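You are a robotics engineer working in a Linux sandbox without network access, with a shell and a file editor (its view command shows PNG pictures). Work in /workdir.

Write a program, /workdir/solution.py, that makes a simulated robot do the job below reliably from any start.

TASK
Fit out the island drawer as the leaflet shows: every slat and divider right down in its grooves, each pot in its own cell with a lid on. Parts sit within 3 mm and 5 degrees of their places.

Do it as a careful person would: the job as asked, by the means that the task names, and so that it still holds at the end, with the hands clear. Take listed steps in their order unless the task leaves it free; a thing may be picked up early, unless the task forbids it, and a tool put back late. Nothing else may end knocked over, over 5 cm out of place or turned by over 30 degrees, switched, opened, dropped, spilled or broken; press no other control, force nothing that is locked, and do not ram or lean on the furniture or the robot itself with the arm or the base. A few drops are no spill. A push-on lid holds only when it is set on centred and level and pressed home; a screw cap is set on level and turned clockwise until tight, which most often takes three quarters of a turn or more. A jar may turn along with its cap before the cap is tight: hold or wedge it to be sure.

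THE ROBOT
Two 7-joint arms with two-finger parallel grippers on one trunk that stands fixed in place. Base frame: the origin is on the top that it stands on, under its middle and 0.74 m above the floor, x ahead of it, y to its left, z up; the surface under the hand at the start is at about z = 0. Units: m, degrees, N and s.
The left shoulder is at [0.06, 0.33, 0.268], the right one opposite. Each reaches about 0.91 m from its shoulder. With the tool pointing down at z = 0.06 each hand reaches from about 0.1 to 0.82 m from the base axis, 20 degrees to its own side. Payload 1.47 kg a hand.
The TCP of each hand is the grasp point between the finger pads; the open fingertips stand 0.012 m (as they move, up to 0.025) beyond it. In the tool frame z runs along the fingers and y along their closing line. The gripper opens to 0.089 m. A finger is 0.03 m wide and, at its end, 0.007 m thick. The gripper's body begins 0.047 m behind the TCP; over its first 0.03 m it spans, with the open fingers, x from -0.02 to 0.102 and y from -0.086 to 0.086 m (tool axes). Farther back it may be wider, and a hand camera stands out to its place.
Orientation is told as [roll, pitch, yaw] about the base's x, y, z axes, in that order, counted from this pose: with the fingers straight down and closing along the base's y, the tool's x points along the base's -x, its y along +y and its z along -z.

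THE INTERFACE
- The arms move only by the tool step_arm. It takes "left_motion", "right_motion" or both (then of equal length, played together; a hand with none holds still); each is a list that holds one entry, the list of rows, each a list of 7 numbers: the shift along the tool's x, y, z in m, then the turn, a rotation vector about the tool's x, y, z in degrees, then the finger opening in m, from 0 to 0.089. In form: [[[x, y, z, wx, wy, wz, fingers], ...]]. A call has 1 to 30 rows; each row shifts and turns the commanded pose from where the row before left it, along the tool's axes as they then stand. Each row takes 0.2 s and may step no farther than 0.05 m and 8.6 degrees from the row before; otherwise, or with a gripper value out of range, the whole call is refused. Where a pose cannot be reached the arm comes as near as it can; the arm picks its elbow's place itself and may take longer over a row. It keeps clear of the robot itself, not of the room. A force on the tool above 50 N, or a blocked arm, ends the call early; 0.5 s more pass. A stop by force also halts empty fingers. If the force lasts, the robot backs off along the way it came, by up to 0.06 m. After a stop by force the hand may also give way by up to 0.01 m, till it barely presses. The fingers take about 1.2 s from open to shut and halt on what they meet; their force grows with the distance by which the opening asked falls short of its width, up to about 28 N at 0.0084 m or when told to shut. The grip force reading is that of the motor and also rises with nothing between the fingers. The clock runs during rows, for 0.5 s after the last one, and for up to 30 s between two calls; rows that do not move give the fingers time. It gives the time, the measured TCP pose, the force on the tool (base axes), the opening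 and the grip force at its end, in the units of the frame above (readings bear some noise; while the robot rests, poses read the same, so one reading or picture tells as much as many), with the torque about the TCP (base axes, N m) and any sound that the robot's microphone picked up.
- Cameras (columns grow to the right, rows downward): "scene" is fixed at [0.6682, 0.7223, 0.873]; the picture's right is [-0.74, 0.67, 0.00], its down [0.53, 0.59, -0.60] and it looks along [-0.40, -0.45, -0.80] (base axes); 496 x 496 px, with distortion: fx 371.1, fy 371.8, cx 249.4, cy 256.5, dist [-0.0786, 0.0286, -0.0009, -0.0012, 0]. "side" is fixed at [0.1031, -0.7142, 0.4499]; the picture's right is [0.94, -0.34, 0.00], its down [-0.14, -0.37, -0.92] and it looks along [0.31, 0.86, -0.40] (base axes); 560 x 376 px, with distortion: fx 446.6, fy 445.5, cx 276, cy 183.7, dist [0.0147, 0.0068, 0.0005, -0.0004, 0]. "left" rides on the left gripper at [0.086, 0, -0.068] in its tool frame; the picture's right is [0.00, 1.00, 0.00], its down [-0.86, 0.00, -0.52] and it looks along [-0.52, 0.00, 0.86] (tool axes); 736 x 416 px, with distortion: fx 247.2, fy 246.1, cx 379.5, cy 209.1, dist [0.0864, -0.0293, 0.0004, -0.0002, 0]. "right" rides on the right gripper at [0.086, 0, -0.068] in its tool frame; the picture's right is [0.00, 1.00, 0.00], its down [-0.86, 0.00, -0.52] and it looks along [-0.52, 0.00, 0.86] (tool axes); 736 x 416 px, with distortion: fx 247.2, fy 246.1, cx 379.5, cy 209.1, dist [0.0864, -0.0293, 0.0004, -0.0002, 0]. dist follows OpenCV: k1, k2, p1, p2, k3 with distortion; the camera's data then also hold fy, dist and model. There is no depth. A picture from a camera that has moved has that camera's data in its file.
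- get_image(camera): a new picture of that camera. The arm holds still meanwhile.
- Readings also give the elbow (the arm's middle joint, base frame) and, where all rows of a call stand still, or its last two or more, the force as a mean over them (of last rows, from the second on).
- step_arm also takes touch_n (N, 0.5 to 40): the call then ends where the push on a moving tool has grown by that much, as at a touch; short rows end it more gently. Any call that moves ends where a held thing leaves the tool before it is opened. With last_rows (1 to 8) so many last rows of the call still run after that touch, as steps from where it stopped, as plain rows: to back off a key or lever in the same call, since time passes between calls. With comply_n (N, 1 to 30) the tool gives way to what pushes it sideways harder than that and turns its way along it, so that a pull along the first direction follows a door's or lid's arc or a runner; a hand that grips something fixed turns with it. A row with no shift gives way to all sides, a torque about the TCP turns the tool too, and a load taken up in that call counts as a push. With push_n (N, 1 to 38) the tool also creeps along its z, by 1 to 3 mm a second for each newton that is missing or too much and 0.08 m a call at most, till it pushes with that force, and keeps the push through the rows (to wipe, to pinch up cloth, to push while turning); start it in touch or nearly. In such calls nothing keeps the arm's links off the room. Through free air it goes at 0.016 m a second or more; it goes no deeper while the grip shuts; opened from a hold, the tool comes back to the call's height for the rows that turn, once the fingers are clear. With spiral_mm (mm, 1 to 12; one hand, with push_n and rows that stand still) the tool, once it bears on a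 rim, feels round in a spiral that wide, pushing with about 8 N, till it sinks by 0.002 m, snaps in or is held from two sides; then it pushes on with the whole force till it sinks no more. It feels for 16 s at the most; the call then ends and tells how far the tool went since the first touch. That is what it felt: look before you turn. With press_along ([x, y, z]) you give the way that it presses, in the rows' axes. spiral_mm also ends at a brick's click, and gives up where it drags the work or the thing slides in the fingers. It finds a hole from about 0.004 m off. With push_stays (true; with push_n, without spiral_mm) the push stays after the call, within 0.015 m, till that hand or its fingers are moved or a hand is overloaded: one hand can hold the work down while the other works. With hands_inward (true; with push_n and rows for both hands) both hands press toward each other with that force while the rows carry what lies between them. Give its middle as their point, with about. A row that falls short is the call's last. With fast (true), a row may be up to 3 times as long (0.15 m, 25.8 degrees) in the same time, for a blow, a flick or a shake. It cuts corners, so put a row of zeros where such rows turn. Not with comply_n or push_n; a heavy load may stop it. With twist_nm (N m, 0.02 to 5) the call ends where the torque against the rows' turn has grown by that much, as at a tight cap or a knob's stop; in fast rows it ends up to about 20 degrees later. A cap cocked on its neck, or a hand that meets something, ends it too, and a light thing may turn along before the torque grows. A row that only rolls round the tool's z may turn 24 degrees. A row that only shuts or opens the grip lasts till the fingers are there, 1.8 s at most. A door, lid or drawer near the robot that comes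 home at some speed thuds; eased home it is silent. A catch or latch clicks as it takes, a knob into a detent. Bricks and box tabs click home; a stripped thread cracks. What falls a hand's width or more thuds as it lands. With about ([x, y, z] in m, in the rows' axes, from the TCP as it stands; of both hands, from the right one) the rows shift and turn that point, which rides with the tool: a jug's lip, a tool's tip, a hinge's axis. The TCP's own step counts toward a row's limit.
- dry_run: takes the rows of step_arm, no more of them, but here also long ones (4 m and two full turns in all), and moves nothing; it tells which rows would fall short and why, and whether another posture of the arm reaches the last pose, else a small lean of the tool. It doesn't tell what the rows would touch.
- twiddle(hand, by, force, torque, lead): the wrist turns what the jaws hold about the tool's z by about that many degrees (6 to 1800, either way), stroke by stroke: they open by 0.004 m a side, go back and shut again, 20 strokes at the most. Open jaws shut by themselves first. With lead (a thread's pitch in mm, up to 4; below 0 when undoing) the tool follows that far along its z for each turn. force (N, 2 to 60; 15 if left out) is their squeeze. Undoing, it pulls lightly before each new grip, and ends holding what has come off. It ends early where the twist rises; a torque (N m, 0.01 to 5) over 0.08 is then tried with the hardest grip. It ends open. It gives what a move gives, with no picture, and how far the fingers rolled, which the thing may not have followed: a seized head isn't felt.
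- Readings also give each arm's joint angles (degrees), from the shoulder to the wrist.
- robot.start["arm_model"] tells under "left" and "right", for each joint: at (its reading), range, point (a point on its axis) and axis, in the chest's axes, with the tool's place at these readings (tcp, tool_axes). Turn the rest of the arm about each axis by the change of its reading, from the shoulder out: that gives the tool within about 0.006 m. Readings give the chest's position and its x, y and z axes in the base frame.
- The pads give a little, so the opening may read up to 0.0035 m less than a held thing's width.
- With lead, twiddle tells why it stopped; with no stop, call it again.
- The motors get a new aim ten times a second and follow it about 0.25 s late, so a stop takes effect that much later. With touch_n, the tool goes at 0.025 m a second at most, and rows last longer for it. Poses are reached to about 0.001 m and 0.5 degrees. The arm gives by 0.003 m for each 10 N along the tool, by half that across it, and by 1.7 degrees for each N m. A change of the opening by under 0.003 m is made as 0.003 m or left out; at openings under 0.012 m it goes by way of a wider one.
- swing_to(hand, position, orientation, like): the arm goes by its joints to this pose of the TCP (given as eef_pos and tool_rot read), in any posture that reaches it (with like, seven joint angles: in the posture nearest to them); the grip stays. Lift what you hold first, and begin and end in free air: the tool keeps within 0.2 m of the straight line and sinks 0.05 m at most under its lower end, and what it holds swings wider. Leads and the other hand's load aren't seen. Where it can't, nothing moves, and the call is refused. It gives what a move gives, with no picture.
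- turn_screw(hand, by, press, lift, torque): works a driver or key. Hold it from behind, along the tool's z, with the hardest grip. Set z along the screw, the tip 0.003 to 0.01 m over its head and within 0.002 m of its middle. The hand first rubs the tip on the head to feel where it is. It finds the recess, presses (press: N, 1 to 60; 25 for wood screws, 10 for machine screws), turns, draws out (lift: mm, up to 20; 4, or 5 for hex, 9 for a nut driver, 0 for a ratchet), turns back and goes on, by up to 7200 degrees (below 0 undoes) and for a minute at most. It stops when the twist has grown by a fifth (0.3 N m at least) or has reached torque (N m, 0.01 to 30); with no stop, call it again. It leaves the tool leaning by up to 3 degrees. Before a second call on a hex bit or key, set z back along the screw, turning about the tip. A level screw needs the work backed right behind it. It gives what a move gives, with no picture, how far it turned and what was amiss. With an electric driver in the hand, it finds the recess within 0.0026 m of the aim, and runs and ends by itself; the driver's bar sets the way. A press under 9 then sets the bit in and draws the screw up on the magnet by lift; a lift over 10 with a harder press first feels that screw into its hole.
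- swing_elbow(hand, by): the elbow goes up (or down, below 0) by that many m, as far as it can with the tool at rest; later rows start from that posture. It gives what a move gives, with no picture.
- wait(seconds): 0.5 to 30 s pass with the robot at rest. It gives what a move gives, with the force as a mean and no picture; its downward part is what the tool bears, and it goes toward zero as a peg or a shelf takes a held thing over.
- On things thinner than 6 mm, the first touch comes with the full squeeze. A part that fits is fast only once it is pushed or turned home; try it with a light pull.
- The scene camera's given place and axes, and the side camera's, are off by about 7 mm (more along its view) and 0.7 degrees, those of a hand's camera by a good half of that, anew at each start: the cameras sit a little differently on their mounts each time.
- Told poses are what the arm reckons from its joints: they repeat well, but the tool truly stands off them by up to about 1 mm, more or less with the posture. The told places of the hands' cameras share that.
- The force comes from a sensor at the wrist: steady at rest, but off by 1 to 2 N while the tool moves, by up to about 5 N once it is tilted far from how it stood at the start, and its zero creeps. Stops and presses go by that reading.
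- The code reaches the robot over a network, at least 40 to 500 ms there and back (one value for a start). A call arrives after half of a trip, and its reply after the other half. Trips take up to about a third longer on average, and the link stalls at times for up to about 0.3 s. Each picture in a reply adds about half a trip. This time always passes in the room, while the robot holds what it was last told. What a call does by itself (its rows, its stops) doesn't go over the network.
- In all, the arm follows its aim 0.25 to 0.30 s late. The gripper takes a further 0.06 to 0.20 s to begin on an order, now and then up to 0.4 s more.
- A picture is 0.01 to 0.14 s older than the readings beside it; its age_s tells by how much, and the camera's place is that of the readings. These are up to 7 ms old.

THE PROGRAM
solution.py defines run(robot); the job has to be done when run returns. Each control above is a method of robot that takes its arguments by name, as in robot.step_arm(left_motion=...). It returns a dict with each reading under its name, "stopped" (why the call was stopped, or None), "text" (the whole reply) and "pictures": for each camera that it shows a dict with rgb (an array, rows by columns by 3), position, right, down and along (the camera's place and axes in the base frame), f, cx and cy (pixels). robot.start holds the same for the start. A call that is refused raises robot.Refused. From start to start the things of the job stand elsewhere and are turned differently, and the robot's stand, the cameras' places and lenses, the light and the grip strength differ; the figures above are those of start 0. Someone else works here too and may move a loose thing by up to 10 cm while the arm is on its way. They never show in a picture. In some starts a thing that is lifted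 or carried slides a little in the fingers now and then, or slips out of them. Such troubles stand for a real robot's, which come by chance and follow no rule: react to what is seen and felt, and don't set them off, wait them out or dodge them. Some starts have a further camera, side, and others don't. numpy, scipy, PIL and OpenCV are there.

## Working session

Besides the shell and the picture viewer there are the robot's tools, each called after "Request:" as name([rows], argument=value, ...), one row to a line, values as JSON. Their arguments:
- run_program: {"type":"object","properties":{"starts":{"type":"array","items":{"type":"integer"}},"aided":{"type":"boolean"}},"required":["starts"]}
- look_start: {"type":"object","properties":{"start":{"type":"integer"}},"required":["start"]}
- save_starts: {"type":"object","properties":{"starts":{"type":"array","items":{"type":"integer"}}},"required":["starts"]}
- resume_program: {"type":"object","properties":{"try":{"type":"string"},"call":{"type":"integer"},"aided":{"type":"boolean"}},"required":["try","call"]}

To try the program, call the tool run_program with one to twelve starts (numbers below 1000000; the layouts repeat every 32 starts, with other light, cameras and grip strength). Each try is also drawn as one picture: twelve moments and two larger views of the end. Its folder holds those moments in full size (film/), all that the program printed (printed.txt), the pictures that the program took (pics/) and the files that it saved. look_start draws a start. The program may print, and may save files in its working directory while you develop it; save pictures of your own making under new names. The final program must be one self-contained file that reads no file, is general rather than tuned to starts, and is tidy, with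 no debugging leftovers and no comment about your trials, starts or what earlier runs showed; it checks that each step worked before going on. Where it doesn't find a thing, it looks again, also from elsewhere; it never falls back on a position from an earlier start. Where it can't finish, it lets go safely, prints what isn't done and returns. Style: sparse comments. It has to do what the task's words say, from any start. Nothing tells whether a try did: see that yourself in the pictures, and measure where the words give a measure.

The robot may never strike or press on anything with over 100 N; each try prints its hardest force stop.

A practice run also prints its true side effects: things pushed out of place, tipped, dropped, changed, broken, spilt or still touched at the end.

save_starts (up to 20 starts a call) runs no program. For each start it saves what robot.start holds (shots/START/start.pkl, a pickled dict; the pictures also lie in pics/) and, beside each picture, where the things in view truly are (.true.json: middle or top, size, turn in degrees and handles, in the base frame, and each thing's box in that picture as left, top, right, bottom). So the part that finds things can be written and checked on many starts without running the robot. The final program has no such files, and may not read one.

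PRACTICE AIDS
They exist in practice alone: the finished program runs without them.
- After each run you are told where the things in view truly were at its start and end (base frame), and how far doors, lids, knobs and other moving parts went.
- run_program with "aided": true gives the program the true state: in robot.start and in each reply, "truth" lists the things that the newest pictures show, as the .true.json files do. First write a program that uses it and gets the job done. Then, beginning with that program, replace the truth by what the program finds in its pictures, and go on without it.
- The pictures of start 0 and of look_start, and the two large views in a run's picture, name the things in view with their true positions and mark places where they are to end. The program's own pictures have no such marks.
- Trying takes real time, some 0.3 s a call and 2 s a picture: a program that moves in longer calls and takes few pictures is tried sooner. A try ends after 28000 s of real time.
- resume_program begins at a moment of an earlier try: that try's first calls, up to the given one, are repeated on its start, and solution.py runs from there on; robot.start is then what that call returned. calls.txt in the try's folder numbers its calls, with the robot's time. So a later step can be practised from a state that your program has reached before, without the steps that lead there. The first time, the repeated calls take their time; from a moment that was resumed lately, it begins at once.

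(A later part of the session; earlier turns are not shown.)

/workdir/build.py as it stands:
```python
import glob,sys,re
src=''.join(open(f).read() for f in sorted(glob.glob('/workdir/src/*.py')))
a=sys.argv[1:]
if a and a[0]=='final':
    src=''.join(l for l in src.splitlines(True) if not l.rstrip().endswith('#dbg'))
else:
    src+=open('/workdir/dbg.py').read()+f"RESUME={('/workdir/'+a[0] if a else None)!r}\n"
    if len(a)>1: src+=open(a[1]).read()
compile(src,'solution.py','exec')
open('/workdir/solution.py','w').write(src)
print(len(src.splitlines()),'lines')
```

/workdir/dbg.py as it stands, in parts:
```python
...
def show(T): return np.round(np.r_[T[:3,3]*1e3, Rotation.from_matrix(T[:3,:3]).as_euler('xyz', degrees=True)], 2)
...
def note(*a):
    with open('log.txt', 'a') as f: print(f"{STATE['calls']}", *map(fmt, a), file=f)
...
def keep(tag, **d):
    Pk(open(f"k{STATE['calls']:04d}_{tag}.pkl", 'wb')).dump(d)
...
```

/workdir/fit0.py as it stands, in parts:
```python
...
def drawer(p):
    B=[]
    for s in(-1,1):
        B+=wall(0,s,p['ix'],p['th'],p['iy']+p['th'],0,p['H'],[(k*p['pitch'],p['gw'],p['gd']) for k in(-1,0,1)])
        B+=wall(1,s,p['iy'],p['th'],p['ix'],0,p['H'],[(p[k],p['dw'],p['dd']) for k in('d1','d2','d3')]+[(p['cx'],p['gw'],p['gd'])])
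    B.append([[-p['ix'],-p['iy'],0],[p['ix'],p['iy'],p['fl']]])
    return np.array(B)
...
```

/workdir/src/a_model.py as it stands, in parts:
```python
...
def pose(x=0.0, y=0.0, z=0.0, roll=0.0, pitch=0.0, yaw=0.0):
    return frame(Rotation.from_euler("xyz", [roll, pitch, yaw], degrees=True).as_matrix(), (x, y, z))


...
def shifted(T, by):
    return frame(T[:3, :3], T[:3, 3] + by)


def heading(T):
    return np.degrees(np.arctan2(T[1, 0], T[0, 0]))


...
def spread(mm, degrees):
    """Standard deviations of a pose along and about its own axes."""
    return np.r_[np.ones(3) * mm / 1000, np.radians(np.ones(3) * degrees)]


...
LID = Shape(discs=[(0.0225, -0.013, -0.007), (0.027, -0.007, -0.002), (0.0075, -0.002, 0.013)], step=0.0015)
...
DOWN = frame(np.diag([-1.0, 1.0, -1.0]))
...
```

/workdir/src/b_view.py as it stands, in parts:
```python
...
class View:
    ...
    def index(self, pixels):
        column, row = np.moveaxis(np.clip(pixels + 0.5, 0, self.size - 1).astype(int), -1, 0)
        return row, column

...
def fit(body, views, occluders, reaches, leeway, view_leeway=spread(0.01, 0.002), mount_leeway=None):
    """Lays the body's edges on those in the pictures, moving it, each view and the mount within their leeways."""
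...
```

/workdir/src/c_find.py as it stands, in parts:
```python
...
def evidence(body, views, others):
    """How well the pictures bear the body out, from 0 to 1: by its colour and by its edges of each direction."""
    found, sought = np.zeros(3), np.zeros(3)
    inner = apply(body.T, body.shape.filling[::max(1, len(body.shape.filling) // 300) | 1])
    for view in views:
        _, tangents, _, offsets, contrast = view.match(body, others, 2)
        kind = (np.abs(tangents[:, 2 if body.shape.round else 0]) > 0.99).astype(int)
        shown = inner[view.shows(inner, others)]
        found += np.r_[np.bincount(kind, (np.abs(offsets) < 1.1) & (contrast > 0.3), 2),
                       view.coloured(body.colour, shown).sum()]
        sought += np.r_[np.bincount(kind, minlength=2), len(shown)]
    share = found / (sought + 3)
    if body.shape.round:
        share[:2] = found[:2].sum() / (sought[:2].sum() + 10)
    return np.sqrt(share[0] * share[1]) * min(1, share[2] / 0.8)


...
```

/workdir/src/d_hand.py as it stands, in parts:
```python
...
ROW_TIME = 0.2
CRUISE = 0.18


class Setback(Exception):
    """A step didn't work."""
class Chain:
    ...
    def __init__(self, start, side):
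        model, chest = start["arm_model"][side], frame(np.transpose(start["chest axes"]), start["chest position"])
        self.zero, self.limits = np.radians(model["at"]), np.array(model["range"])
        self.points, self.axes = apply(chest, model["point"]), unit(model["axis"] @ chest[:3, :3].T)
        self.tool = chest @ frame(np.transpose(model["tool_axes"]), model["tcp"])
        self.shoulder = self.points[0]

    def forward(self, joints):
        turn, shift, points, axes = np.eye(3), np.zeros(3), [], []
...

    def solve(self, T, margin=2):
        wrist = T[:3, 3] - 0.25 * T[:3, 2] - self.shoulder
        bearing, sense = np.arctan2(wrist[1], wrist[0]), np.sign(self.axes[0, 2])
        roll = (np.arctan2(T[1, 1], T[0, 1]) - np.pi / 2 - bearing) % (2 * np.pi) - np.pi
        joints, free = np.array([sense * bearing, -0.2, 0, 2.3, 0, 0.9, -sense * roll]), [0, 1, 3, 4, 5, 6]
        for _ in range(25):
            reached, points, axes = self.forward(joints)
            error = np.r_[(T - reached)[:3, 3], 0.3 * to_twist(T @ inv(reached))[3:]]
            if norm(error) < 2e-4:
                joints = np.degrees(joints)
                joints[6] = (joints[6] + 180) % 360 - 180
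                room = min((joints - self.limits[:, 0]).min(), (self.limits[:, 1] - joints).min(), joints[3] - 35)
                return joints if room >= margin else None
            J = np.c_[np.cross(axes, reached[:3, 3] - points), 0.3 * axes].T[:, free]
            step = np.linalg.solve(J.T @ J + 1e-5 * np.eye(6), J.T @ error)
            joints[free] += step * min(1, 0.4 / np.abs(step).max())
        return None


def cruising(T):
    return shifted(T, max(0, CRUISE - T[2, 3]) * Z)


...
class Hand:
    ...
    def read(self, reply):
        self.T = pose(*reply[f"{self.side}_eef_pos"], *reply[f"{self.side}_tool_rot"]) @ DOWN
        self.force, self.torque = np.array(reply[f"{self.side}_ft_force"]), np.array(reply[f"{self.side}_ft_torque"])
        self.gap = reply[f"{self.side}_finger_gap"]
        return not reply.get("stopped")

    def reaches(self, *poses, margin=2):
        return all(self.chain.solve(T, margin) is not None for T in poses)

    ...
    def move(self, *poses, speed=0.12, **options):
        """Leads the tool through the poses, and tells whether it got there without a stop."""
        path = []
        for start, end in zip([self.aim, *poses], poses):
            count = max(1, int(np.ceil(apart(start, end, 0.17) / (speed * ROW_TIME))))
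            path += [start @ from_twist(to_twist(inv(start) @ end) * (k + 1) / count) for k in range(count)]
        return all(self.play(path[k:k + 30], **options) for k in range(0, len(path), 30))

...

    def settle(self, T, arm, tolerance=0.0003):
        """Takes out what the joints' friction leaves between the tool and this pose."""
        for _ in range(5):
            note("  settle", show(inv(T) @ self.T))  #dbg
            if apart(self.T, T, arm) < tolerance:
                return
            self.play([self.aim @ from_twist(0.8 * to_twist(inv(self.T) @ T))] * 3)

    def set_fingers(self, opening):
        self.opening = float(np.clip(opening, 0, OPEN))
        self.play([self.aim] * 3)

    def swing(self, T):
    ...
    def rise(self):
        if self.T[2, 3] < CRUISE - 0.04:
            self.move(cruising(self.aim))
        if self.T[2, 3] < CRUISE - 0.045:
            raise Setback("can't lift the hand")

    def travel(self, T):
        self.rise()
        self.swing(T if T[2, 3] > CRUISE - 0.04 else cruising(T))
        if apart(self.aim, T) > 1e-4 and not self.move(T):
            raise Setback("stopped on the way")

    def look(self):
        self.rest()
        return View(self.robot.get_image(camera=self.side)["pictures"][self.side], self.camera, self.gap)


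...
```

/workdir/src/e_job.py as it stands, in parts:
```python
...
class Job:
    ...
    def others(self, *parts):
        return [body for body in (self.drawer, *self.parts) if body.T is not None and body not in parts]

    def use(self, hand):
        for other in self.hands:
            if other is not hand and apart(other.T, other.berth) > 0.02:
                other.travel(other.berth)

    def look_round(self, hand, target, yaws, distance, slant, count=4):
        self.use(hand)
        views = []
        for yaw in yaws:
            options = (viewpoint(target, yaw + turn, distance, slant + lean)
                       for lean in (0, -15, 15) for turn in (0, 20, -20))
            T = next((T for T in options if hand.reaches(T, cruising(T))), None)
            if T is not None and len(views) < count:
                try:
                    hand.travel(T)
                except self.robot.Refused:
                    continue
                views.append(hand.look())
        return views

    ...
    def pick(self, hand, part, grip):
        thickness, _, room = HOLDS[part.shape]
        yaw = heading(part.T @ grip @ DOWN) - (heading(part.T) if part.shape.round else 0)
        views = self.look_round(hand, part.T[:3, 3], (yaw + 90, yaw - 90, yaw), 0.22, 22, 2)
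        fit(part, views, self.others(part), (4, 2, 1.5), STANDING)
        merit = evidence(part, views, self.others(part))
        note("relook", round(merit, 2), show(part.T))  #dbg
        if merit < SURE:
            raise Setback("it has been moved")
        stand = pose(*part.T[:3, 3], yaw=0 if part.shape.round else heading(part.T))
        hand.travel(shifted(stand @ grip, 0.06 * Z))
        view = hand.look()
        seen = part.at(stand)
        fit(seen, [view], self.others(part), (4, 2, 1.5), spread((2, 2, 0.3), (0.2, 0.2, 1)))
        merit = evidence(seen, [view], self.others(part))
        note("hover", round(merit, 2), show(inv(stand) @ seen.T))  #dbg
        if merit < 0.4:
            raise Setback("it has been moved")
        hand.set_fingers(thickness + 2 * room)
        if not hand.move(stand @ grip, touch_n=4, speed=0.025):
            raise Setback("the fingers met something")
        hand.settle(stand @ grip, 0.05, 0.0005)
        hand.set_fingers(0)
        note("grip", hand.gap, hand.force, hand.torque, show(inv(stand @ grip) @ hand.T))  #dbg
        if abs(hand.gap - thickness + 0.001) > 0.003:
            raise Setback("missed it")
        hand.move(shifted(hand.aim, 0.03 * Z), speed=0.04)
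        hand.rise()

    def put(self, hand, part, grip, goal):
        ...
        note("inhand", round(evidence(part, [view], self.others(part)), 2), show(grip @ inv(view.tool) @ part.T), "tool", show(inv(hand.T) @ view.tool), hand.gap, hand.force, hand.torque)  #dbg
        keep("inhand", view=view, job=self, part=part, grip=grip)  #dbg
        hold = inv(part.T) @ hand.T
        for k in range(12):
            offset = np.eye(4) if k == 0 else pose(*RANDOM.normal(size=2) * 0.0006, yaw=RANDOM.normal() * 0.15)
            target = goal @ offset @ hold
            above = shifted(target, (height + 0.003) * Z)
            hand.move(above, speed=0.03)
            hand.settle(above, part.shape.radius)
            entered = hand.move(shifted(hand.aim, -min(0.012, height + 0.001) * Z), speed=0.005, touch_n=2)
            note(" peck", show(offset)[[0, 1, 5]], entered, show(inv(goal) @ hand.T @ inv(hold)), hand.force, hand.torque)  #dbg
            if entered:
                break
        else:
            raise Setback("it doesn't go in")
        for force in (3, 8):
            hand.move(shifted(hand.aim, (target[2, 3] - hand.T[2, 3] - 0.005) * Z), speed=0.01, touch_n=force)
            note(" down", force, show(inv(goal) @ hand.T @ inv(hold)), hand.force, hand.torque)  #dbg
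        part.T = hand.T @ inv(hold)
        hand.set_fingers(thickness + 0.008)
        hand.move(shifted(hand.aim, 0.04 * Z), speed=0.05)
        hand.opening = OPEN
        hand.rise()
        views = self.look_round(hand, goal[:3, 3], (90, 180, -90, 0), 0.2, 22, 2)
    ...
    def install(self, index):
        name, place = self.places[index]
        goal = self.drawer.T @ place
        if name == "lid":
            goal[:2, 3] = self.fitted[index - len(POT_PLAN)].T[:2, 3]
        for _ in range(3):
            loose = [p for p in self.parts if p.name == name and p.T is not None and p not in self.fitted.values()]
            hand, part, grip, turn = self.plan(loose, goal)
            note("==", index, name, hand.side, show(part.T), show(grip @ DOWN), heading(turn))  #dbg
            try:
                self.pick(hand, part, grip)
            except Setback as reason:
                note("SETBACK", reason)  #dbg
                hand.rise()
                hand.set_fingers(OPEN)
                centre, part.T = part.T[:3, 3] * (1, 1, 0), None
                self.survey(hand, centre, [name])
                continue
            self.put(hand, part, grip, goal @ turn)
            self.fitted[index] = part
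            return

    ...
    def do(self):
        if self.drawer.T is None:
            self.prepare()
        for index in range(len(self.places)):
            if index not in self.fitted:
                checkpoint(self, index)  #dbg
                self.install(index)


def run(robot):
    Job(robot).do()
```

```bash
cd /workdir && head -c 9000 runs/008_start0/log.txt
```

```text
22 cal left 6 [319.2 249.4 -0.03 -0.09 0.04 0.05] [-1.18 0.43 -1.07 0.34 0.3 0.15] 0.9242
34 found cross slat 0.79 [331.2 577.1 24.4 -3.38 0.07 -180.0]
34 found grooved slat 0.84 [329.3 529.4 24.7 1.82 0.09 -179.9]
34 found grooved slat 0.83 [329.5 483.9 24.9 -0.45 0.05 0.06]
34 found grooved slat 0.82 [329.4 622.1 24.1 0.9 -0.02 0.03]
53 cal right 6 [319.9 249.4 -0.46 -0.09 0.01 -0.05] [2.61 4.21 -6.82 -0.06 -0.46 -0.23] 0.9433
65 found blue pot 0.95 [399.5 -71.3 25.8 0.35 -0.22 -7.21]
65 found white pot 0.93 [300.9 27.3 25.9 0.46 0.04 3.49]
65 found red pot 0.9 [395.4 20.8 25.7 0.86 -0.56 1.57]
65 found lid 0.84 [453.6 -229.0 11.9 0.13 -0.06 8.45]
65 found lid 0.83 [514.1 -118.8 11.7 0.08 -0.19 2.93]
65 found lid 0.81 [493.6 12.8 11.4 -0.13 -0.08 -9.77]
65 found lid 0.8 [294.8 -253.7 11.8 0.26 -0.08 -8.51]
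65 found divider 0.86 [209.7 -27.2 22.9 -0.77 0.23 179.9]
65 found divider 0.85 [210.2 14.9 22.6 0.72 -0.23 -0.39]
65 found divider 0.84 [209.4 -69.5 23.2 0.63 0.02 -179.7]
65 found divider 0.83 [209.5 -153.4 23.9 -0.29 -0.13 -0.16]
65 found divider 0.77 [210.1 -111.6 23.7 0.28 -0.11 179.5]
65 -- checkpoint 0 clock 127.1 real 103 cpu 9
65 == 0 cross slat left [331.2 577.1 24.4 -3.38 0.07 -180.0] [0 0 20.4 0 0 0] 0
72 relook 0.74 [331.0 576.7 24.8 -1.36 0.07 -179.9]
76 hover 0.89 [-0.54 0.1 -0.04 -0 0.06 -0.02]
78   settle [0.04 0.09 0.06 0 0 -0.05]
79 grip 0.0119 [0 -0.3 0.6] [-0.01 0.11 0.02] [0.14 0.09 -0.14 0 0 -0.05]
85 inhand 0.64 [-0.72 0.03 0.21 -0.05 -0.09 -0] tool [0.35 0.07 0.27 0.04 0.14 0.05] 0.0119 [-0.2 0.1 -1] [-0.01 -0.03 0.01]
86   settle [-0.42 -0.23 -0.24 -0.11 -0.04 0]
87   settle [0.47 0.57 0.06 -0.11 -0.04 0]
88   settle [-0.52 -0.03 0.36 -0.11 -0.04 0]
89   settle [0.08 -0.93 0.05 0.29 0.36 0]
90   settle [0.17 0.67 -0.04 -0.11 -0.04 0]
92  peck [0 0 0] True [-0.06 0.01 36.8 0.11 -0.04 -0] [-0.1 -0.2 -1.2] [0.02 -0.05 0]
93  down 3 [-0.16 -0.18 -0.16 0.11 -0.04 -0.1] [-0.3 0.4 0.1] [0.18 -0.03 0.03]
94  down 8 [-0.16 -0.39 -0.16 -0.19 -0.04 -0.1] [-0.7 0.2 0.5] [0.06 0.01 0.04]
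103 placed 0.8 [0.33 0.16 -0.22 0.82 0.19 -0.01]
103 -- checkpoint 1 clock 195.7 real 163 cpu 10
103 == 1 grooved slat left [329.5 483.9 24.9 -0.45 0.05 0.06] [0 0 22.4 0 0 0] 0
109 relook 0.82 [329.4 484.4 24.4 -0.02 -0.02 0.05]
113 hover 0.89 [0.35 -0.07 -0.05 0 0.04 0.01]
115   settle [0.16 -0.16 0.48 0.1 0 0.15]
116   settle [-0.04 0.04 0.18 0.1 -0.1 0.15]
117 grip 0.0119 [0 0.4 -0.1] [-0.01 -0.03 0.01] [-0.14 -0.06 -0.92 0.1 -0.1 0.15]
123 inhand 0.84 [0.25 -0.04 0.35 0.05 -0.03 0.08] tool [0.57 -0.34 0.29 0.06 -0.04 0.05] 0.0119 [-0.1 0.2 -0.9] [-0.03 -0.01 0.01]
124   settle [-0.04 -0.02 0.74 -0.09 0.03 -0.18]
125   settle [0.46 -0.02 0.14 0.01 0.03 0.32]
126   settle [-0.24 -0.72 -0.66 -0.09 0.03 -0.18]
127   settle [-0.04 0.78 -0.26 -0.09 0.03 -0.18]
128   settle [-0.34 -0.62 -0.06 -0.09 0.03 0.32]
130  peck [0 0 0] True [-0.09 -0.1 36.6 -0.21 -0.17 0.08] [-0.3 0.3 -1] [-0.04 -0.05 0]
131  down 3 [-0.09 -0.1 0.26 -0.21 -0.17 0.08] [-0.3 0.7 0.9] [-0.05 0.15 -0.06]
132  down 8 [-0.06 -0.1 0.26 -0.21 -0.27 0.08] [-0.3 0.7 0.4] [-0.07 -0.12 -0.05]
141 placed 0.89 [0.06 0.11 -0.75 0.23 0.17 0.03]
141 -- checkpoint 2 clock 267.5 real 232 cpu 10
141 == 2 grooved slat left [329.3 529.4 24.7 1.82 0.09 -179.9] [0 0 22.4 0 0 0] 0
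147 relook 0.8 [329.3 530.1 24.3 0.27 0.04 -180.0]
151 hover 0.92 [0.13 -0.24 0.03 0 -0.04 -0.01]
153   settle [0.06 0.01 0.28 0.2 -0.2 0.04]
154 grip 0.0119 [0 0.6 0.2] [-0.03 -0.02 0.01] [-0.04 0.01 0.18 0.2 -0.1 0.04]
160 inhand 0.91 [-0.07 0.13 1.03 -0.01 0.14 0.02] tool [0.35 -0.3 0.23 0.14 0.06 0.03] 0.0119 [-0.1 0 -0.7] [0.01 -0.01 0]
161   settle [0.22 0.02 0.21 0.05 0.2 -0.14]
162   settle [0.22 0.02 0.11 0.05 0.2 -0.14]
163   settle [0.12 -0.18 -0.59 -0.25 -0.21 0.36]
164   settle [0.13 0.02 0.81 0.05 0.2 -0.14]
165   settle [-0.98 0.12 0.02 0.05 -0.5 -0.14]
167  peck [0 0 0] True [-0.4 0.41 36.9 -0.05 0.19 -0.36] [-0.3 0.1 -0.6] [-0.02 -0.09 0.03]
168  down 3 [-0.2 0.21 0.09 -0.05 0.19 -0.26] [0.3 0.5 0.2] [-0.03 -0.11 0.05]
169  down 8 [0.04 0.21 0.09 -0.05 0.09 -0.26] [-0.3 0.5 1.5] [-0.02 0.19 0.05]
178 placed 0.91 [-0.18 0.22 -0.8 0.23 0.18 -0.09]
178 -- checkpoint 3 clock 334.4 real 296 cpu 11
178 == 3 grooved slat left [329.4 622.1 24.1 0.9 -0.02 0.03] [0 0 22.4 0 0 180.0] 0
184 relook 0.82 [329.6 622.3 24.2 0.29 -0.04 0.07]
188 hover 0.96 [-0.75 0.17 -0 0.01 -0.02 -0.04]
190   settle [0.15 0.03 -0.08 0.1 -0.1 0.07]
191 grip 0.0119 [-0.1 -0.1 0.4] [0 -0.18 -0.02] [0.25 0.13 -0.18 0.1 -0.1 0.07]
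197 inhand 0 [-0.2 -0.09 0.61 0.15 -0.14 0.1] tool [-0.3 0.1 0.37 -0.15 0.01 -0.01] 0.0119 [-0.2 0.1 -0.8] [-0.01 -0.03 0]
198   settle [0.06 -0.04 -0.04 0.2 0.06 -0.06]
199   settle [0.06 0.06 -0.24 0.2 0.06 0.04]
200   settle [0.16 -0.04 0.06 -0.2 -0.24 0.04]
201   settle [0.16 -0.04 0.06 -0.2 -0.24 0.04]
202   settle [-0.04 -0.04 0.36 -0.2 0.46 0.04]
204  peck [0 0 0] True [-0.42 0.02 36.8 0.2 -0.06 -0.05] [-0.4 0.2 -0.7] [-0.01 -0.06 0]
205  down 3 [-0.22 0.52 -0.36 0.2 -0.06 -0.05] [0 -0.2 0.1] [0.03 -0.16 0.01]
206  down 8 [0.08 0.52 -0.46 0.2 -0.06 -0.05] [-0.3 -0.2 0.3] [0.02 0.08 0.01]
215 placed 0.91 [0.12 0.43 -0.47 0.7 0.04 -0.14]
215 -- checkpoint 4 clock 400.7 real 352 cpu 12
215 == 4 divider right [209.7 -27.2 22.9 -0.77 0.23 179.9] [-5.24 0 27.6 0 -12.0 0] 0
222 relook 0.85 [210.1 -27.6 23.3 -0.33 0.16 180.0]
226 hover 0.82 [1.54 -0.5 0.03 -0.1 0.02 0.41]
228   settle [-0.38 0.21 -0.15 -0.01 -0 -0.03]
229 grip 0.0059 [-0.1 0.5 -0.3] [-0.06 0 -0.01] [-0.28 0.21 -0.17 0.09 -0 -0.03]
235 inhand 0 [0.6 0.25 1.12 -0 -0.14 0.14] tool [0.72 -0.13 0.27 0.08 0.17 0.03] 0.0059 [-0.2 -0.1 -0.4] [0.03 -0.03 -0.03]
236   settle [-2.75 0.28 -14.9 -0.16 0.23 -0.16]
237   settle [-2.94 0.18 -15.3 -0.16 0.13 -0.16]
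238   settle [-2.91 0.18 -15.2 -0.16 0.13 -0.16]
239   settle [-2.91 0.18 -15.2 -0.16 0.13 -0.16]
240   settle [-2.91 0.18 -15.2 -0.16 0.13 -0.16]
242  peck [0 0 0] False [-0.27 0.54 63.0 0.13 0.13 0.19] [-0.5 -0.3 -0.2] [0.04 -0.06 -0.04]
243   settle [-3.87 0.47 -13.8 -0.17 0.13 -0.2]
244   settle [-3.89 0.47 -13.9 -0.17 0.13 -0.2]
245   settle [-3.87 0.47 -13.8 -0.17 0.13 -0.2]
246   settle [-3.87 0.47 -13.8 -0.17 0.13 -0.2]
247   settle [-3.87 0.47 -13.8 -0.17 0.13 -0.2]
249  peck [-1.11 0.01 -0.05] False [-0.27 0.54 63.0 0.13 0.13 0.19] [-0.4 -0.3 -0.3] [0.04 -0.05 -0.04]
250   settle [-3.36 0.7 -13.9 -0.17 0.13 -0.18]
251   settle [-3.36 0.7 -13.9 -0.17 0.13 -0.18]
252   settle [-3.36 0.7 -13.9 -0.17 0.13 -0.18]
253   settle [-3.36 0.6 -13.9 -0.17 0.13 -0.18]
254   settle [-3.38 0.7 -14.1 -0.17 0.13 -0.18]
256  peck [-0.59 -0.22 -0.02] False [-0.27 0.54 63.0 0.13 0.13 0.19] [-0.5 -0.3 -0.3] [0.04 -0.06 -0.04]
257   settle [-2.47 0.44 -14.1 -0.15 0.13 -0.09]
258   settle [-2.47 0.34 -14.1 -0.15 0.13 -0.09]
259   settle [-2.47 0.34 -14.1 -0.15 0.13 -0.09]
260   settle [-2.47 0.44 -14.1 -0.15 0.13 -0.09]
261   settle [-2.47 0.44 -14.1 -0.15 0.13 -0.09]
263  peck [0.32 0.04 0.07] False [-0.27 0.54 63.0 0.13 0.13 0.19] [-0.5 -0.4 -0.3] [0.06 -0.08 -0.04]
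264   settle [-3.28 1.12 -14.0 -0.15 0.13 -0.09]
265   settle [-3.28 1.12 -14.0 -0.15 0.13 -0.09]
266   settle [-3.28 1.12 -14.0 -0.15 0.13 -0.09]
267   settle [-3.28 1.12 -14.0 -0.15 0.13 -0.09]
268   settle [-3.28 1.12 -14.0 -0.15 0.13 -0.09]
270  peck [-0.51 -0.63 0.07] False [-0.27 0.54 63.0 0.13 0.13 0.19] [-0.4 -0.3 -0.1] [0.04 -0.05 -0.04]
271   settle [-3.02 0.6 -14.0 -0.19 0.13 -0.28]
272   settle [-3.02 0.6 -14.0 -0.19 0.13 -0.28]
273   settle [-3.02 0.6 -14.0 -0.19 0.13 -0.28]
274   settle [-3.02 0.6 -14.0 -0.19 0.13 -0.28]
275   settle [-3.02 0.6 -14.0 -0.19 0.13 -0.28]
277  peck [-0.25 -0.13 -0.13] False [-0.27 0.54 63.0 0.13 0.13 0.19] [-0.4 -0.1 -0.1] [0.01 -0.05 -0.04]
278   settle [-2.31 0.19 -14.2 -0.21 0.13 -0.35]
279   settle [-2.33 0.19 -14.3 -0.21 0.13 -0.35]
280   settle [-2.31 0.19 -14.2 -0.21 0.13 -0.35]
281   settle [-2.31 0.19 -14.2 -0.21 0.13 -0.35]
282   settle [-2.31 0.09 -14.2 -0.21 0.13 -0.35]
284  peck [0.48 0.27 -0.2] False [-0.27 0.54 63.0 0.13 0.13 0.19] [-0.4 -0.2 -0.2] [0.02 -0.06 -0.04]
285   settle [-2.7 1.36 -14.1 -0.16 0.13 -0.15]
286   settle [-2.7 1.36 -14.1 -0.16 0.13 -0.15]
287   settle [-2.7 1.26 -14.1 -0.16 0.13 -0.15]
288   settle [-2.72 1.36 -14.2 -0.16 0.13 -0.15]
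289   settle [-2.7 1.36 -14.1 -0.16 0.13 -0.15]
291  peck [0.08 -0.88 0.01] False [-0.27 0.54 63.0 0.13 0.13 0.19] [-0.4 -0.3 -0.3] [0.04 -0.05 -0.04]
292   settle [-2.62 0.19 -14.1 -0.21 0.13 -0.37]
293   settle [-2.62 0.19 -14.1 -0.21 0.13 -0.37]
294   settle [-2.62 0.19 -14.1 -0.21 0.13 -0.37]
295   settle [-2.64 0.09 -14.2 -0.21 0.13 -0.37]
296   settle [-2.62 0.19 -14.1 -0.21 0.13 -0.37]
298  peck [0.17 0.27 -0.22] False [-0.27 0.54 63.0 0.13 0.13 0.19] [-0.4 -0.3 -0.2] [0.03 -0.06 -0.04]
299   settle [-3.3 0.86 -14.0 -0.19 0.13 -0.3]
300   settle [-3.3 0.86 -14.0 -0.19 0.13 -0.3]
301   settle [-3.3 0.86 -14.0 -0.19 0.13 -0.3]
302   settle [-3.3 0.86 -14.0 -0.19 0.13 -0.3]
303   settle [-3.3 0.86 -14.0 -0.19 0.13 -0.3]
30
```

```bash
cd /workdir && cat > raw.sh <<'E'
#!/bin/bash
# raw.sh run call side
awk -v n=$2 '/^###/{p=($2==n)} p' runs/$1/raw.txt | grep -v -e "^chest" -e "^$( [ $3 = left ] && echo right || echo left)_" | cut -c1-500
E
chmod +x raw.sh; ./raw.sh 008_start0 236 right; ./raw.sh 008_start0 93 left; head -110 runs/008_start0/calls.txt | tail -46 | awk '{printf "%s:%s %s; ",$1,$2,$4}'
```

```text
### 236 step_arm {'right_motion': ([0.0036, -0.0001, 0.0173, -0.0467, -0.0331, 0.1089], 3, 0.0)} 
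 clock: 439.8
right_eef_pos: [0.2309, 0.3668, 0.1206]
right_tool_rot: [0.2, -11.8, 90.1]
right_ft_force: [-0.3, -0.2, -0.2]
right_ft_torque: [0.02, -0.04, -0.04]
right_finger_gap: 0.0059
right_finger_force: 26.6
right_joint angles: [59.4, 50.7, 26.0, 67.5, -20.4, 54.7, 174.9]
right_elbow: [0.1711, -0.097, 0.417]
right hand out of reach, approached as far as the arm can: row 1 (row 1: the arm would meet the other arm; short by 0.004 m and 0.0 degrees)
right joints allow a turn about the tool's z of: [0.0, -190.0]
### 93 step_arm {'left_motion': ([0.0002, 0.0, 0.0418, 0.0, -0.0, -0.0], 21, 0.0), 'touch_n': 3} 
 clock: 182.4
left_eef_pos: [0.3825, 0.2504, 0.0511]
left_tool_rot: [0.2, -0.1, 90.0]
left_ft_force: [-0.3, 0.4, 0.1]
left_ft_torque: [0.18, -0.03, 0.03]
left_finger_gap: 0.0119
left_finger_force: 28.0
left_joint angles: [14.5, -4.8, -0.6, 156.8, -0.2, 28.2, -76.0]
left_elbow: [0.0868, 0.324, 0.5641]
left joints allow a turn about the tool's z of: [100.0, -250.0]
stopped in row 21 (left hand): the force on the tool changed by as much as was asked; the commanded pose now lies on the row's line, as far along as the tool got
65:127.3 get_image; 66:133.5 swing_to; 67:135.5 swing_to; 68:136.7 wait; 69:137.0 get_image; 70:141.6 swing_to; 71:142.9 wait; 72:143.2 get_image; 73:146.1 swing_to; 74:147.8 step_arm; 75:149.0 wait; 76:149.3 get_image; 77:151.9 step_arm; 78:155.1 step_arm; 79:157.1 step_arm; 80:158.7 step_arm; 81:160.6 step_arm; 82:162.7 swing_to; 83:164.1 step_arm; 84:165.3 wait; 85:165.6 get_image; 86:167.2 step_arm; 87:168.6 step_arm; 88:170.0 step_arm; 89:171.5 step_arm; 90:172.9 step_arm; 91:174.3 step_arm; 92:177.5 step_arm; 93:182.4 step_arm; 94:184.0 step_arm; 95:185.6 step_arm; 96:187.3 step_arm; 97:188.9 step_arm; 98:190.0 swing_to; 99:191.3 wait; 100:191.5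 get_image; 101:194.4 swing_to; 102:195.7 wait; 103:195.9 get_image; 104:200.0 swing_to; 105:201.2 wait; 106:201.5 get_image; 107:206.1 swing_to; 108:207.3 wait; 109:207.6 get_image; 110:210.6 swing_to; 
```

View /workdir/runs/008_start0/film.png

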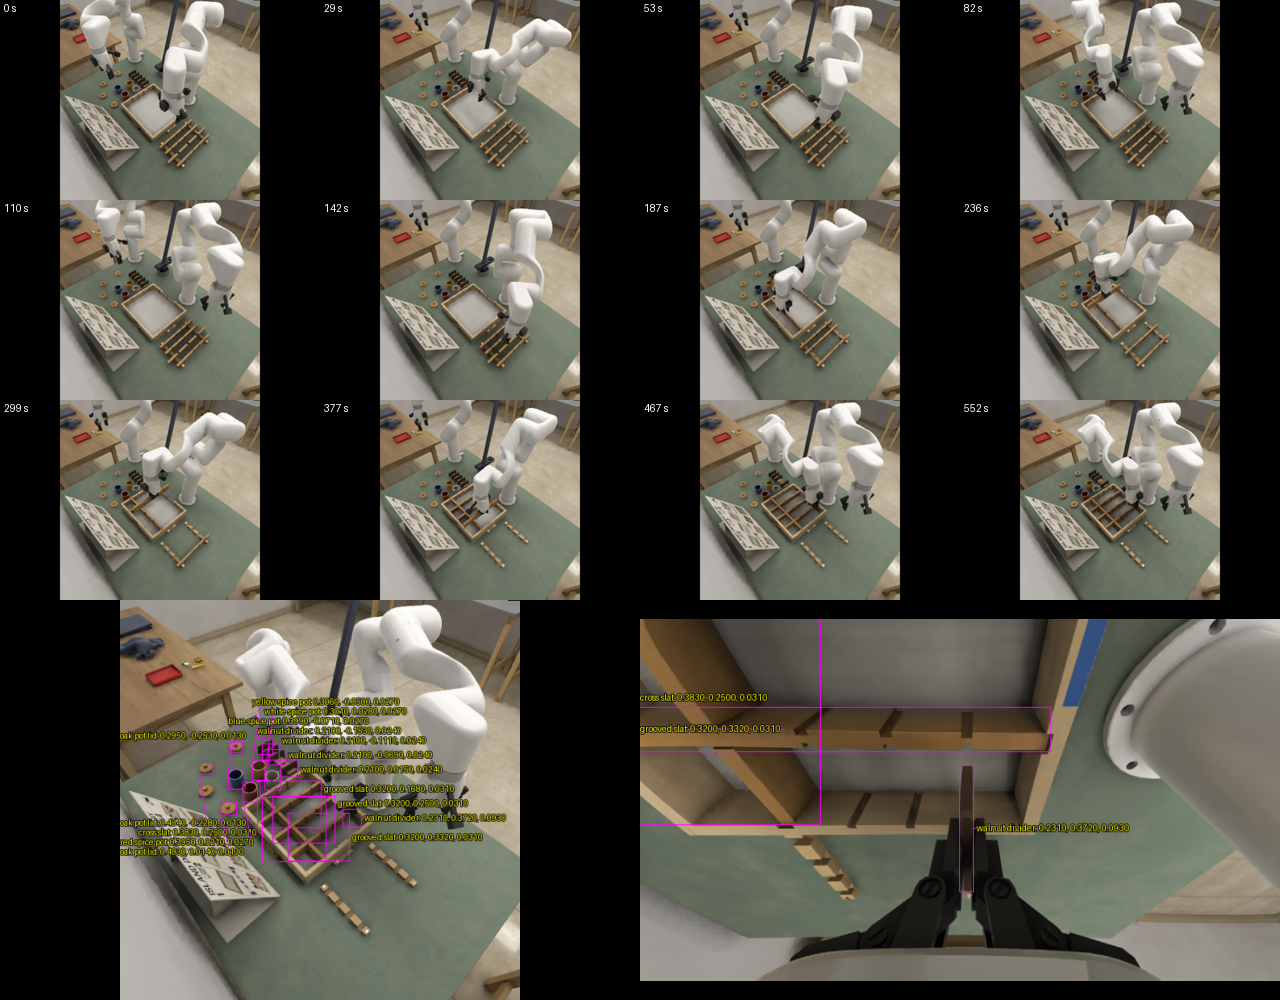

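```bash
cd /workdir && cat > x1.py <<'E'
def experiment(job):
    goal=job.drawer.T@job.places[4][1]
    for hand,opts in ((job.hands[0],[(180,0),(180,-12),(180,-24),(180,-32),(0,0),(0,12),(0,24),(0,32)]),(job.hands[1],[(180,12),(180,24)])):
        job.use(hand);hand.set_fingers(0.006)
        for yaw,pitch in opts:
            T=goal@pose(0,0,0.003,pitch=pitch,yaw=yaw)@DOWN@pose(z=-0.025)
            note(hand.side,yaw,pitch,hand.chain.solve(T,-10))
            try:
                hand.rise();hand.swing(cruising(T))
                ok=hand.move(shifted(T,0.04*Z)) and hand.move(shifted(T,-0.005*Z),speed=.02,touch_n=4)
                note('   ',ok,show(inv(T)@hand.T),np.array(job.robot.wait(seconds=.5)[hand.side+'_joint angles']))
            except Exception as e: note('   ',e)
        hand.rise()
E
python3 build.py runs/008_start0/k0215_cp4.pkl x1.py
```

```text
1058 lines
```

Request:
resume_program(try="008_start0", call=215)

```text
start 0: the program ran to its end; ended at 513 s after 49 calls; force stops 0; side effects: none; picture: runs/009_start0/film.png
truly, at the start (base frame, m): cross slat middle [0.332, 0.577, 0.025], turned 0.0 degrees; grooved slat middle [0.33, 0.485, 0.025], turned 0.0 degrees; grooved slat middle [0.33, 0.531, 0.025], turned -180.0 degrees; grooved slat middle [0.33, 0.623, 0.025], turned 0.0 degrees; walnut divider middle [0.21, 0.015, 0.024], turned 0.0 degrees; walnut divider middle [0.21, -0.027, 0.024], turned 0.0 degrees; walnut divider middle [0.21, -0.069, 0.024], turned 0.0 degrees; walnut divider middle [0.21, -0.111, 0.024], turned 0.0 degrees; walnut divider middle [0.21, -0.153, 0.024], turned 0.0 degrees; blue spice pot middle [0.399, -0.071, 0.027], turned -95.0 degrees; oak pot lid middle [0.295, -0.253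, 0.013], turned -116.0 degrees; white spice pot middle [0.301, 0.028, 0.027], turned -81.0 degrees; oak pot lid middle [0.454, -0.228, 0.013], turned 95.0 degrees; red spice pot middle [0.395, 0.021, 0.027], turned -71.0 degrees; oak pot lid middle [0.493, 0.014, 0.013], turned -94.0 degrees; yellow spice pot middle [0.306, -0.05, 0.027], turned -87.0 degrees
truly, at the end (base frame, m): cross slat middle [0.383, 0.25, 0.031], turned -90.0 degrees; grooved slat middle [0.32, 0.168, 0.031], turned 0.0 degrees; grooved slat middle [0.32, 0.25, 0.031], turned 0.0 degrees; grooved slat middle [0.32, 0.332, 0.031], turned 0.0 degrees; walnut divider middle [0.21, 0.015, 0.024], turned 0.0 degrees; walnut divider middle [0.21, -0.027, 0.024], turned 0.0 degrees; walnut divider middle [0.21, -0.069, 0.024], turned 0.0 degrees; walnut divider middle [0.21, -0.111, 0.024], turned 0.0 degrees; walnut divider middle [0.21, -0.153, 0.024], turned 0.0 degrees; blue spice pot middle [0.399, -0.071, 0.027], turned -95.0 degrees; oak pot lid middle [0.295, -0.253, 0.013], turned -116.0 degrees; white spice pot middle [0.301, 0.028, 0.027], turned -81.0 degrees; oak pot lid middle [0.454, -0.228, 0.013], turned 95.0 degrees; red spice pot middle [0.395, 0.021, 0.027], turned -71.0 degrees; oak pot lid middle [0.493, 0.014, 0.013], turned -94.0 degrees; yellow spice pot middle [0.306, -0.05, 0.027], turned -87.0 degrees
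```

```bash
cd /workdir && ls runs | tail -2; cat runs/009*/log.txt; grep -h "out of reach" runs/009*/raw.txt | cut -c1-220
```

```text
008_start0
009_start0
216 left 180 0 [-13.9 -51.6 0 186.5 0.01 45.2 76.1]
220     True [0.36 -0.15 5.1 0.1 0.1 0.05] [29.1 -85.2 -73.4 180.6 -73.5 85.1 119.8]
220 left 180 -12 [-26.1 -41.7 0 181.9 15.0 46.1 52.9]
225     True [1.15 0.36 5.13 0.21 0.1 0.05] [20.5 -77.1 -77.3 177.0 -64.8 74.6 104.7]
225 left 180 -24 [-36.7 -28.2 0 175.1 24.9 50.8 34.4]
230     True [2.26 -0.64 4.84 -0.06 -0 -0.14] [-35.8 -27.1 -0.9 175.5 25.1 49.1 34.2]
230 left 180 -32 [-42.8 -18.7 0 169.9 28.2 55.3 25.5]
235     True [2.43 -0.04 4.62 -0.08 0.1 -0.13] [-41.8 -17.6 -0.8 170.2 28.7 53.7 25.1]
235 left 0 0 [-13.9 -51.6 0 186.5 0.01 45.1 -103.9]
240     True [-0.26 0.35 5 0 0 -0.05] [29.0 -85.9 -73.7 180.7 -73.7 85.7 -60.2]
240 left 0 12 [-26.1 -41.7 0 181.9 15.0 46.1 -127.1]
245     True [-1.59 0.04 5.24 -0.11 0.1 0.05] [21.0 -79.7 -78.6 176.8 -66.2 77.0 -74.6]
245 left 0 24 [-36.7 -28.2 0 175.0 24.9 50.8 -145.6]
250     True [-1.87 0.14 4.46 -0.06 0 0.14] [-33.1 -27.0 -4.1 175.4 23.2 48.7 -144.7]
250 left 0 32 [-42.8 -18.7 0 169.9 28.3 55.3 -154.5]
255     True [-2.9 0.34 4.44 -0.18 -0.2 0.13] [-37.9 -17.7 -5 170.2 26.9 53.2 -153.8]
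258 right 180 12 [75.5 52.4 0 70.6 4.2 45.5 -17.2]
262     True [-1.35 -0.25 5.19 -0.03 0 0.15] [49.2 62.6 44.4 68.2 -44.4 53.3 5.6]
262 right 180 24 [75.5 45.7 0 88.1 14.8 23.5 -26.9]
264 REFUSED swing_to it found no way there; nothing moved
264     it found no way there; nothing moved
264 END clock 512.2 real 396 cpu 0
```

```bash
cd /workdir && python3 - <<'E'
s=open('src/d_hand.py').read()
a=s.index("    def settle(");b=s.index("    def set_fingers")
s=s[:a]+s[b:]
s=s.replace('''                room = min((joints - self.limits[:, 0]).min(), (self.limits[:, 1] - joints).min(), joints[3] - 35)
                return joints if room >= margin else None''','''                room = np.minimum(joints - self.limits[:, 0], self.limits[:, 1] - joints)
                return joints if (room >= margin * JOINT_ROOM).all() else None''')
s=s.replace("def solve(self, T, margin=2)","def solve(self, T, margin=1)").replace('''    def reaches(self, *poses, margin=2):
        return all(self.chain.solve(T, margin) is not None for T in poses)''','''    def reaches(self, *poses):
        other_base = self.chain.shoulder[:2] * (1, -1)
        return all(norm(T[:2, 3] - other_base) > 0.27 and self.chain.solve(T) is not None for T in poses)''')
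s=s.replace("CRUISE = 0.18\n","CRUISE = 0.18\nJOINT_ROOM = np.array([5, 5, 5, 3, 5, 5, 8])\n")
s=s.replace('''        self.shoulder = self.points[0]
''','''        self.shoulder = self.points[0]
        self.limits[3, 0] = 45
''')
open('src/d_hand.py','w').write(s)
s=open('src/c_find.py').read()
s=s.replace('''    share = found / (sought + 3)
    if body.shape.round:
        share[:2] = found[:2].sum() / (sought[:2].sum() + 10)
    return np.sqrt(share[0] * share[1]) * min(1, share[2] / 0.8)''','''    edges = found[:2].sum() / (sought[:2].sum() + 5)
    share = (found + 10 * edges) / (sought + 10)
    return (edges if body.shape.round else np.sqrt(share[0] * share[1])) * min(1, share[2] / 0.8)''')
open('src/c_find.py','w').write(s)
s=open('src/e_job.py').read()
s=s.replace("        hand.settle(stand @ grip, 0.05, 0.0005)\n","").replace("            hand.settle(above, part.shape.radius)\n","")
a=s.index("        yaw = heading(part.T @ grip @ DOWN)");b=s.index("        hand.set_fingers(thickness + 2 * room)")
s=s[:a]+'''        self.use(hand)
        views = []
        for height in (0.13, 0.05):
            stand = pose(*part.T[:3, 3], yaw=0 if part.shape.round else heading(part.T))
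            hand.move(shifted(stand @ grip, height * Z)) if views else hand.travel(shifted(stand @ grip, height * Z))
            views.append(hand.look())
            fit(part, views, self.others(part), (4, 2, 1.5), spread((1, 1, 0.5), (0.5, 0.5, 1)))
            merit = evidence(part, views[-1:], self.others(part))
            note("hover", round(merit, 2), show(inv(stand) @ part.T))  #dbg
            if merit < 0.45:
                raise Setback("it has been moved")
        stand = pose(*part.T[:3, 3], yaw=0 if part.shape.round else heading(part.T))
'''+s[b:]
s=s.replace('''        hand.move(shifted(hand.aim, 0.03 * Z), speed=0.04)
        hand.rise()
''','''        keep("gripped", view=hand.look(), job=self, part=part, grip=grip)  #dbg
        hand.move(shifted(hand.aim, 0.03 * Z), speed=0.04)
        hand.rise()
''')
s=s.replace("for force in (3, 8):","for force in (3, 8, 25) if part.shape is LID else (3, 8):")
s=s.replace('''                self.pick(hand, part, grip)
''','''                self.pick(hand, part, grip)
                self.put(hand, part, grip, goal @ turn)
''').replace('''                continue
            self.put(hand, part, grip, goal @ turn)
''','''                continue
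''')
s=s.replace('''        view = hand.look()
        part.T = view.tool @ inv(grip)
''','''        view = hand.look()
        part.T = view.tool @ inv(grip)
        if hand.gap < 0.003:
            raise Setback("dropped")
''')
s=s.replace('''                self.install(index)
''','''                try:
                    self.install(index)
                except Setback as reason:
                    note("GIVE UP", reason)  #dbg
''')
open('src/e_job.py','w').write(s)
E
python3 build.py
```

```text
1039 lines
```

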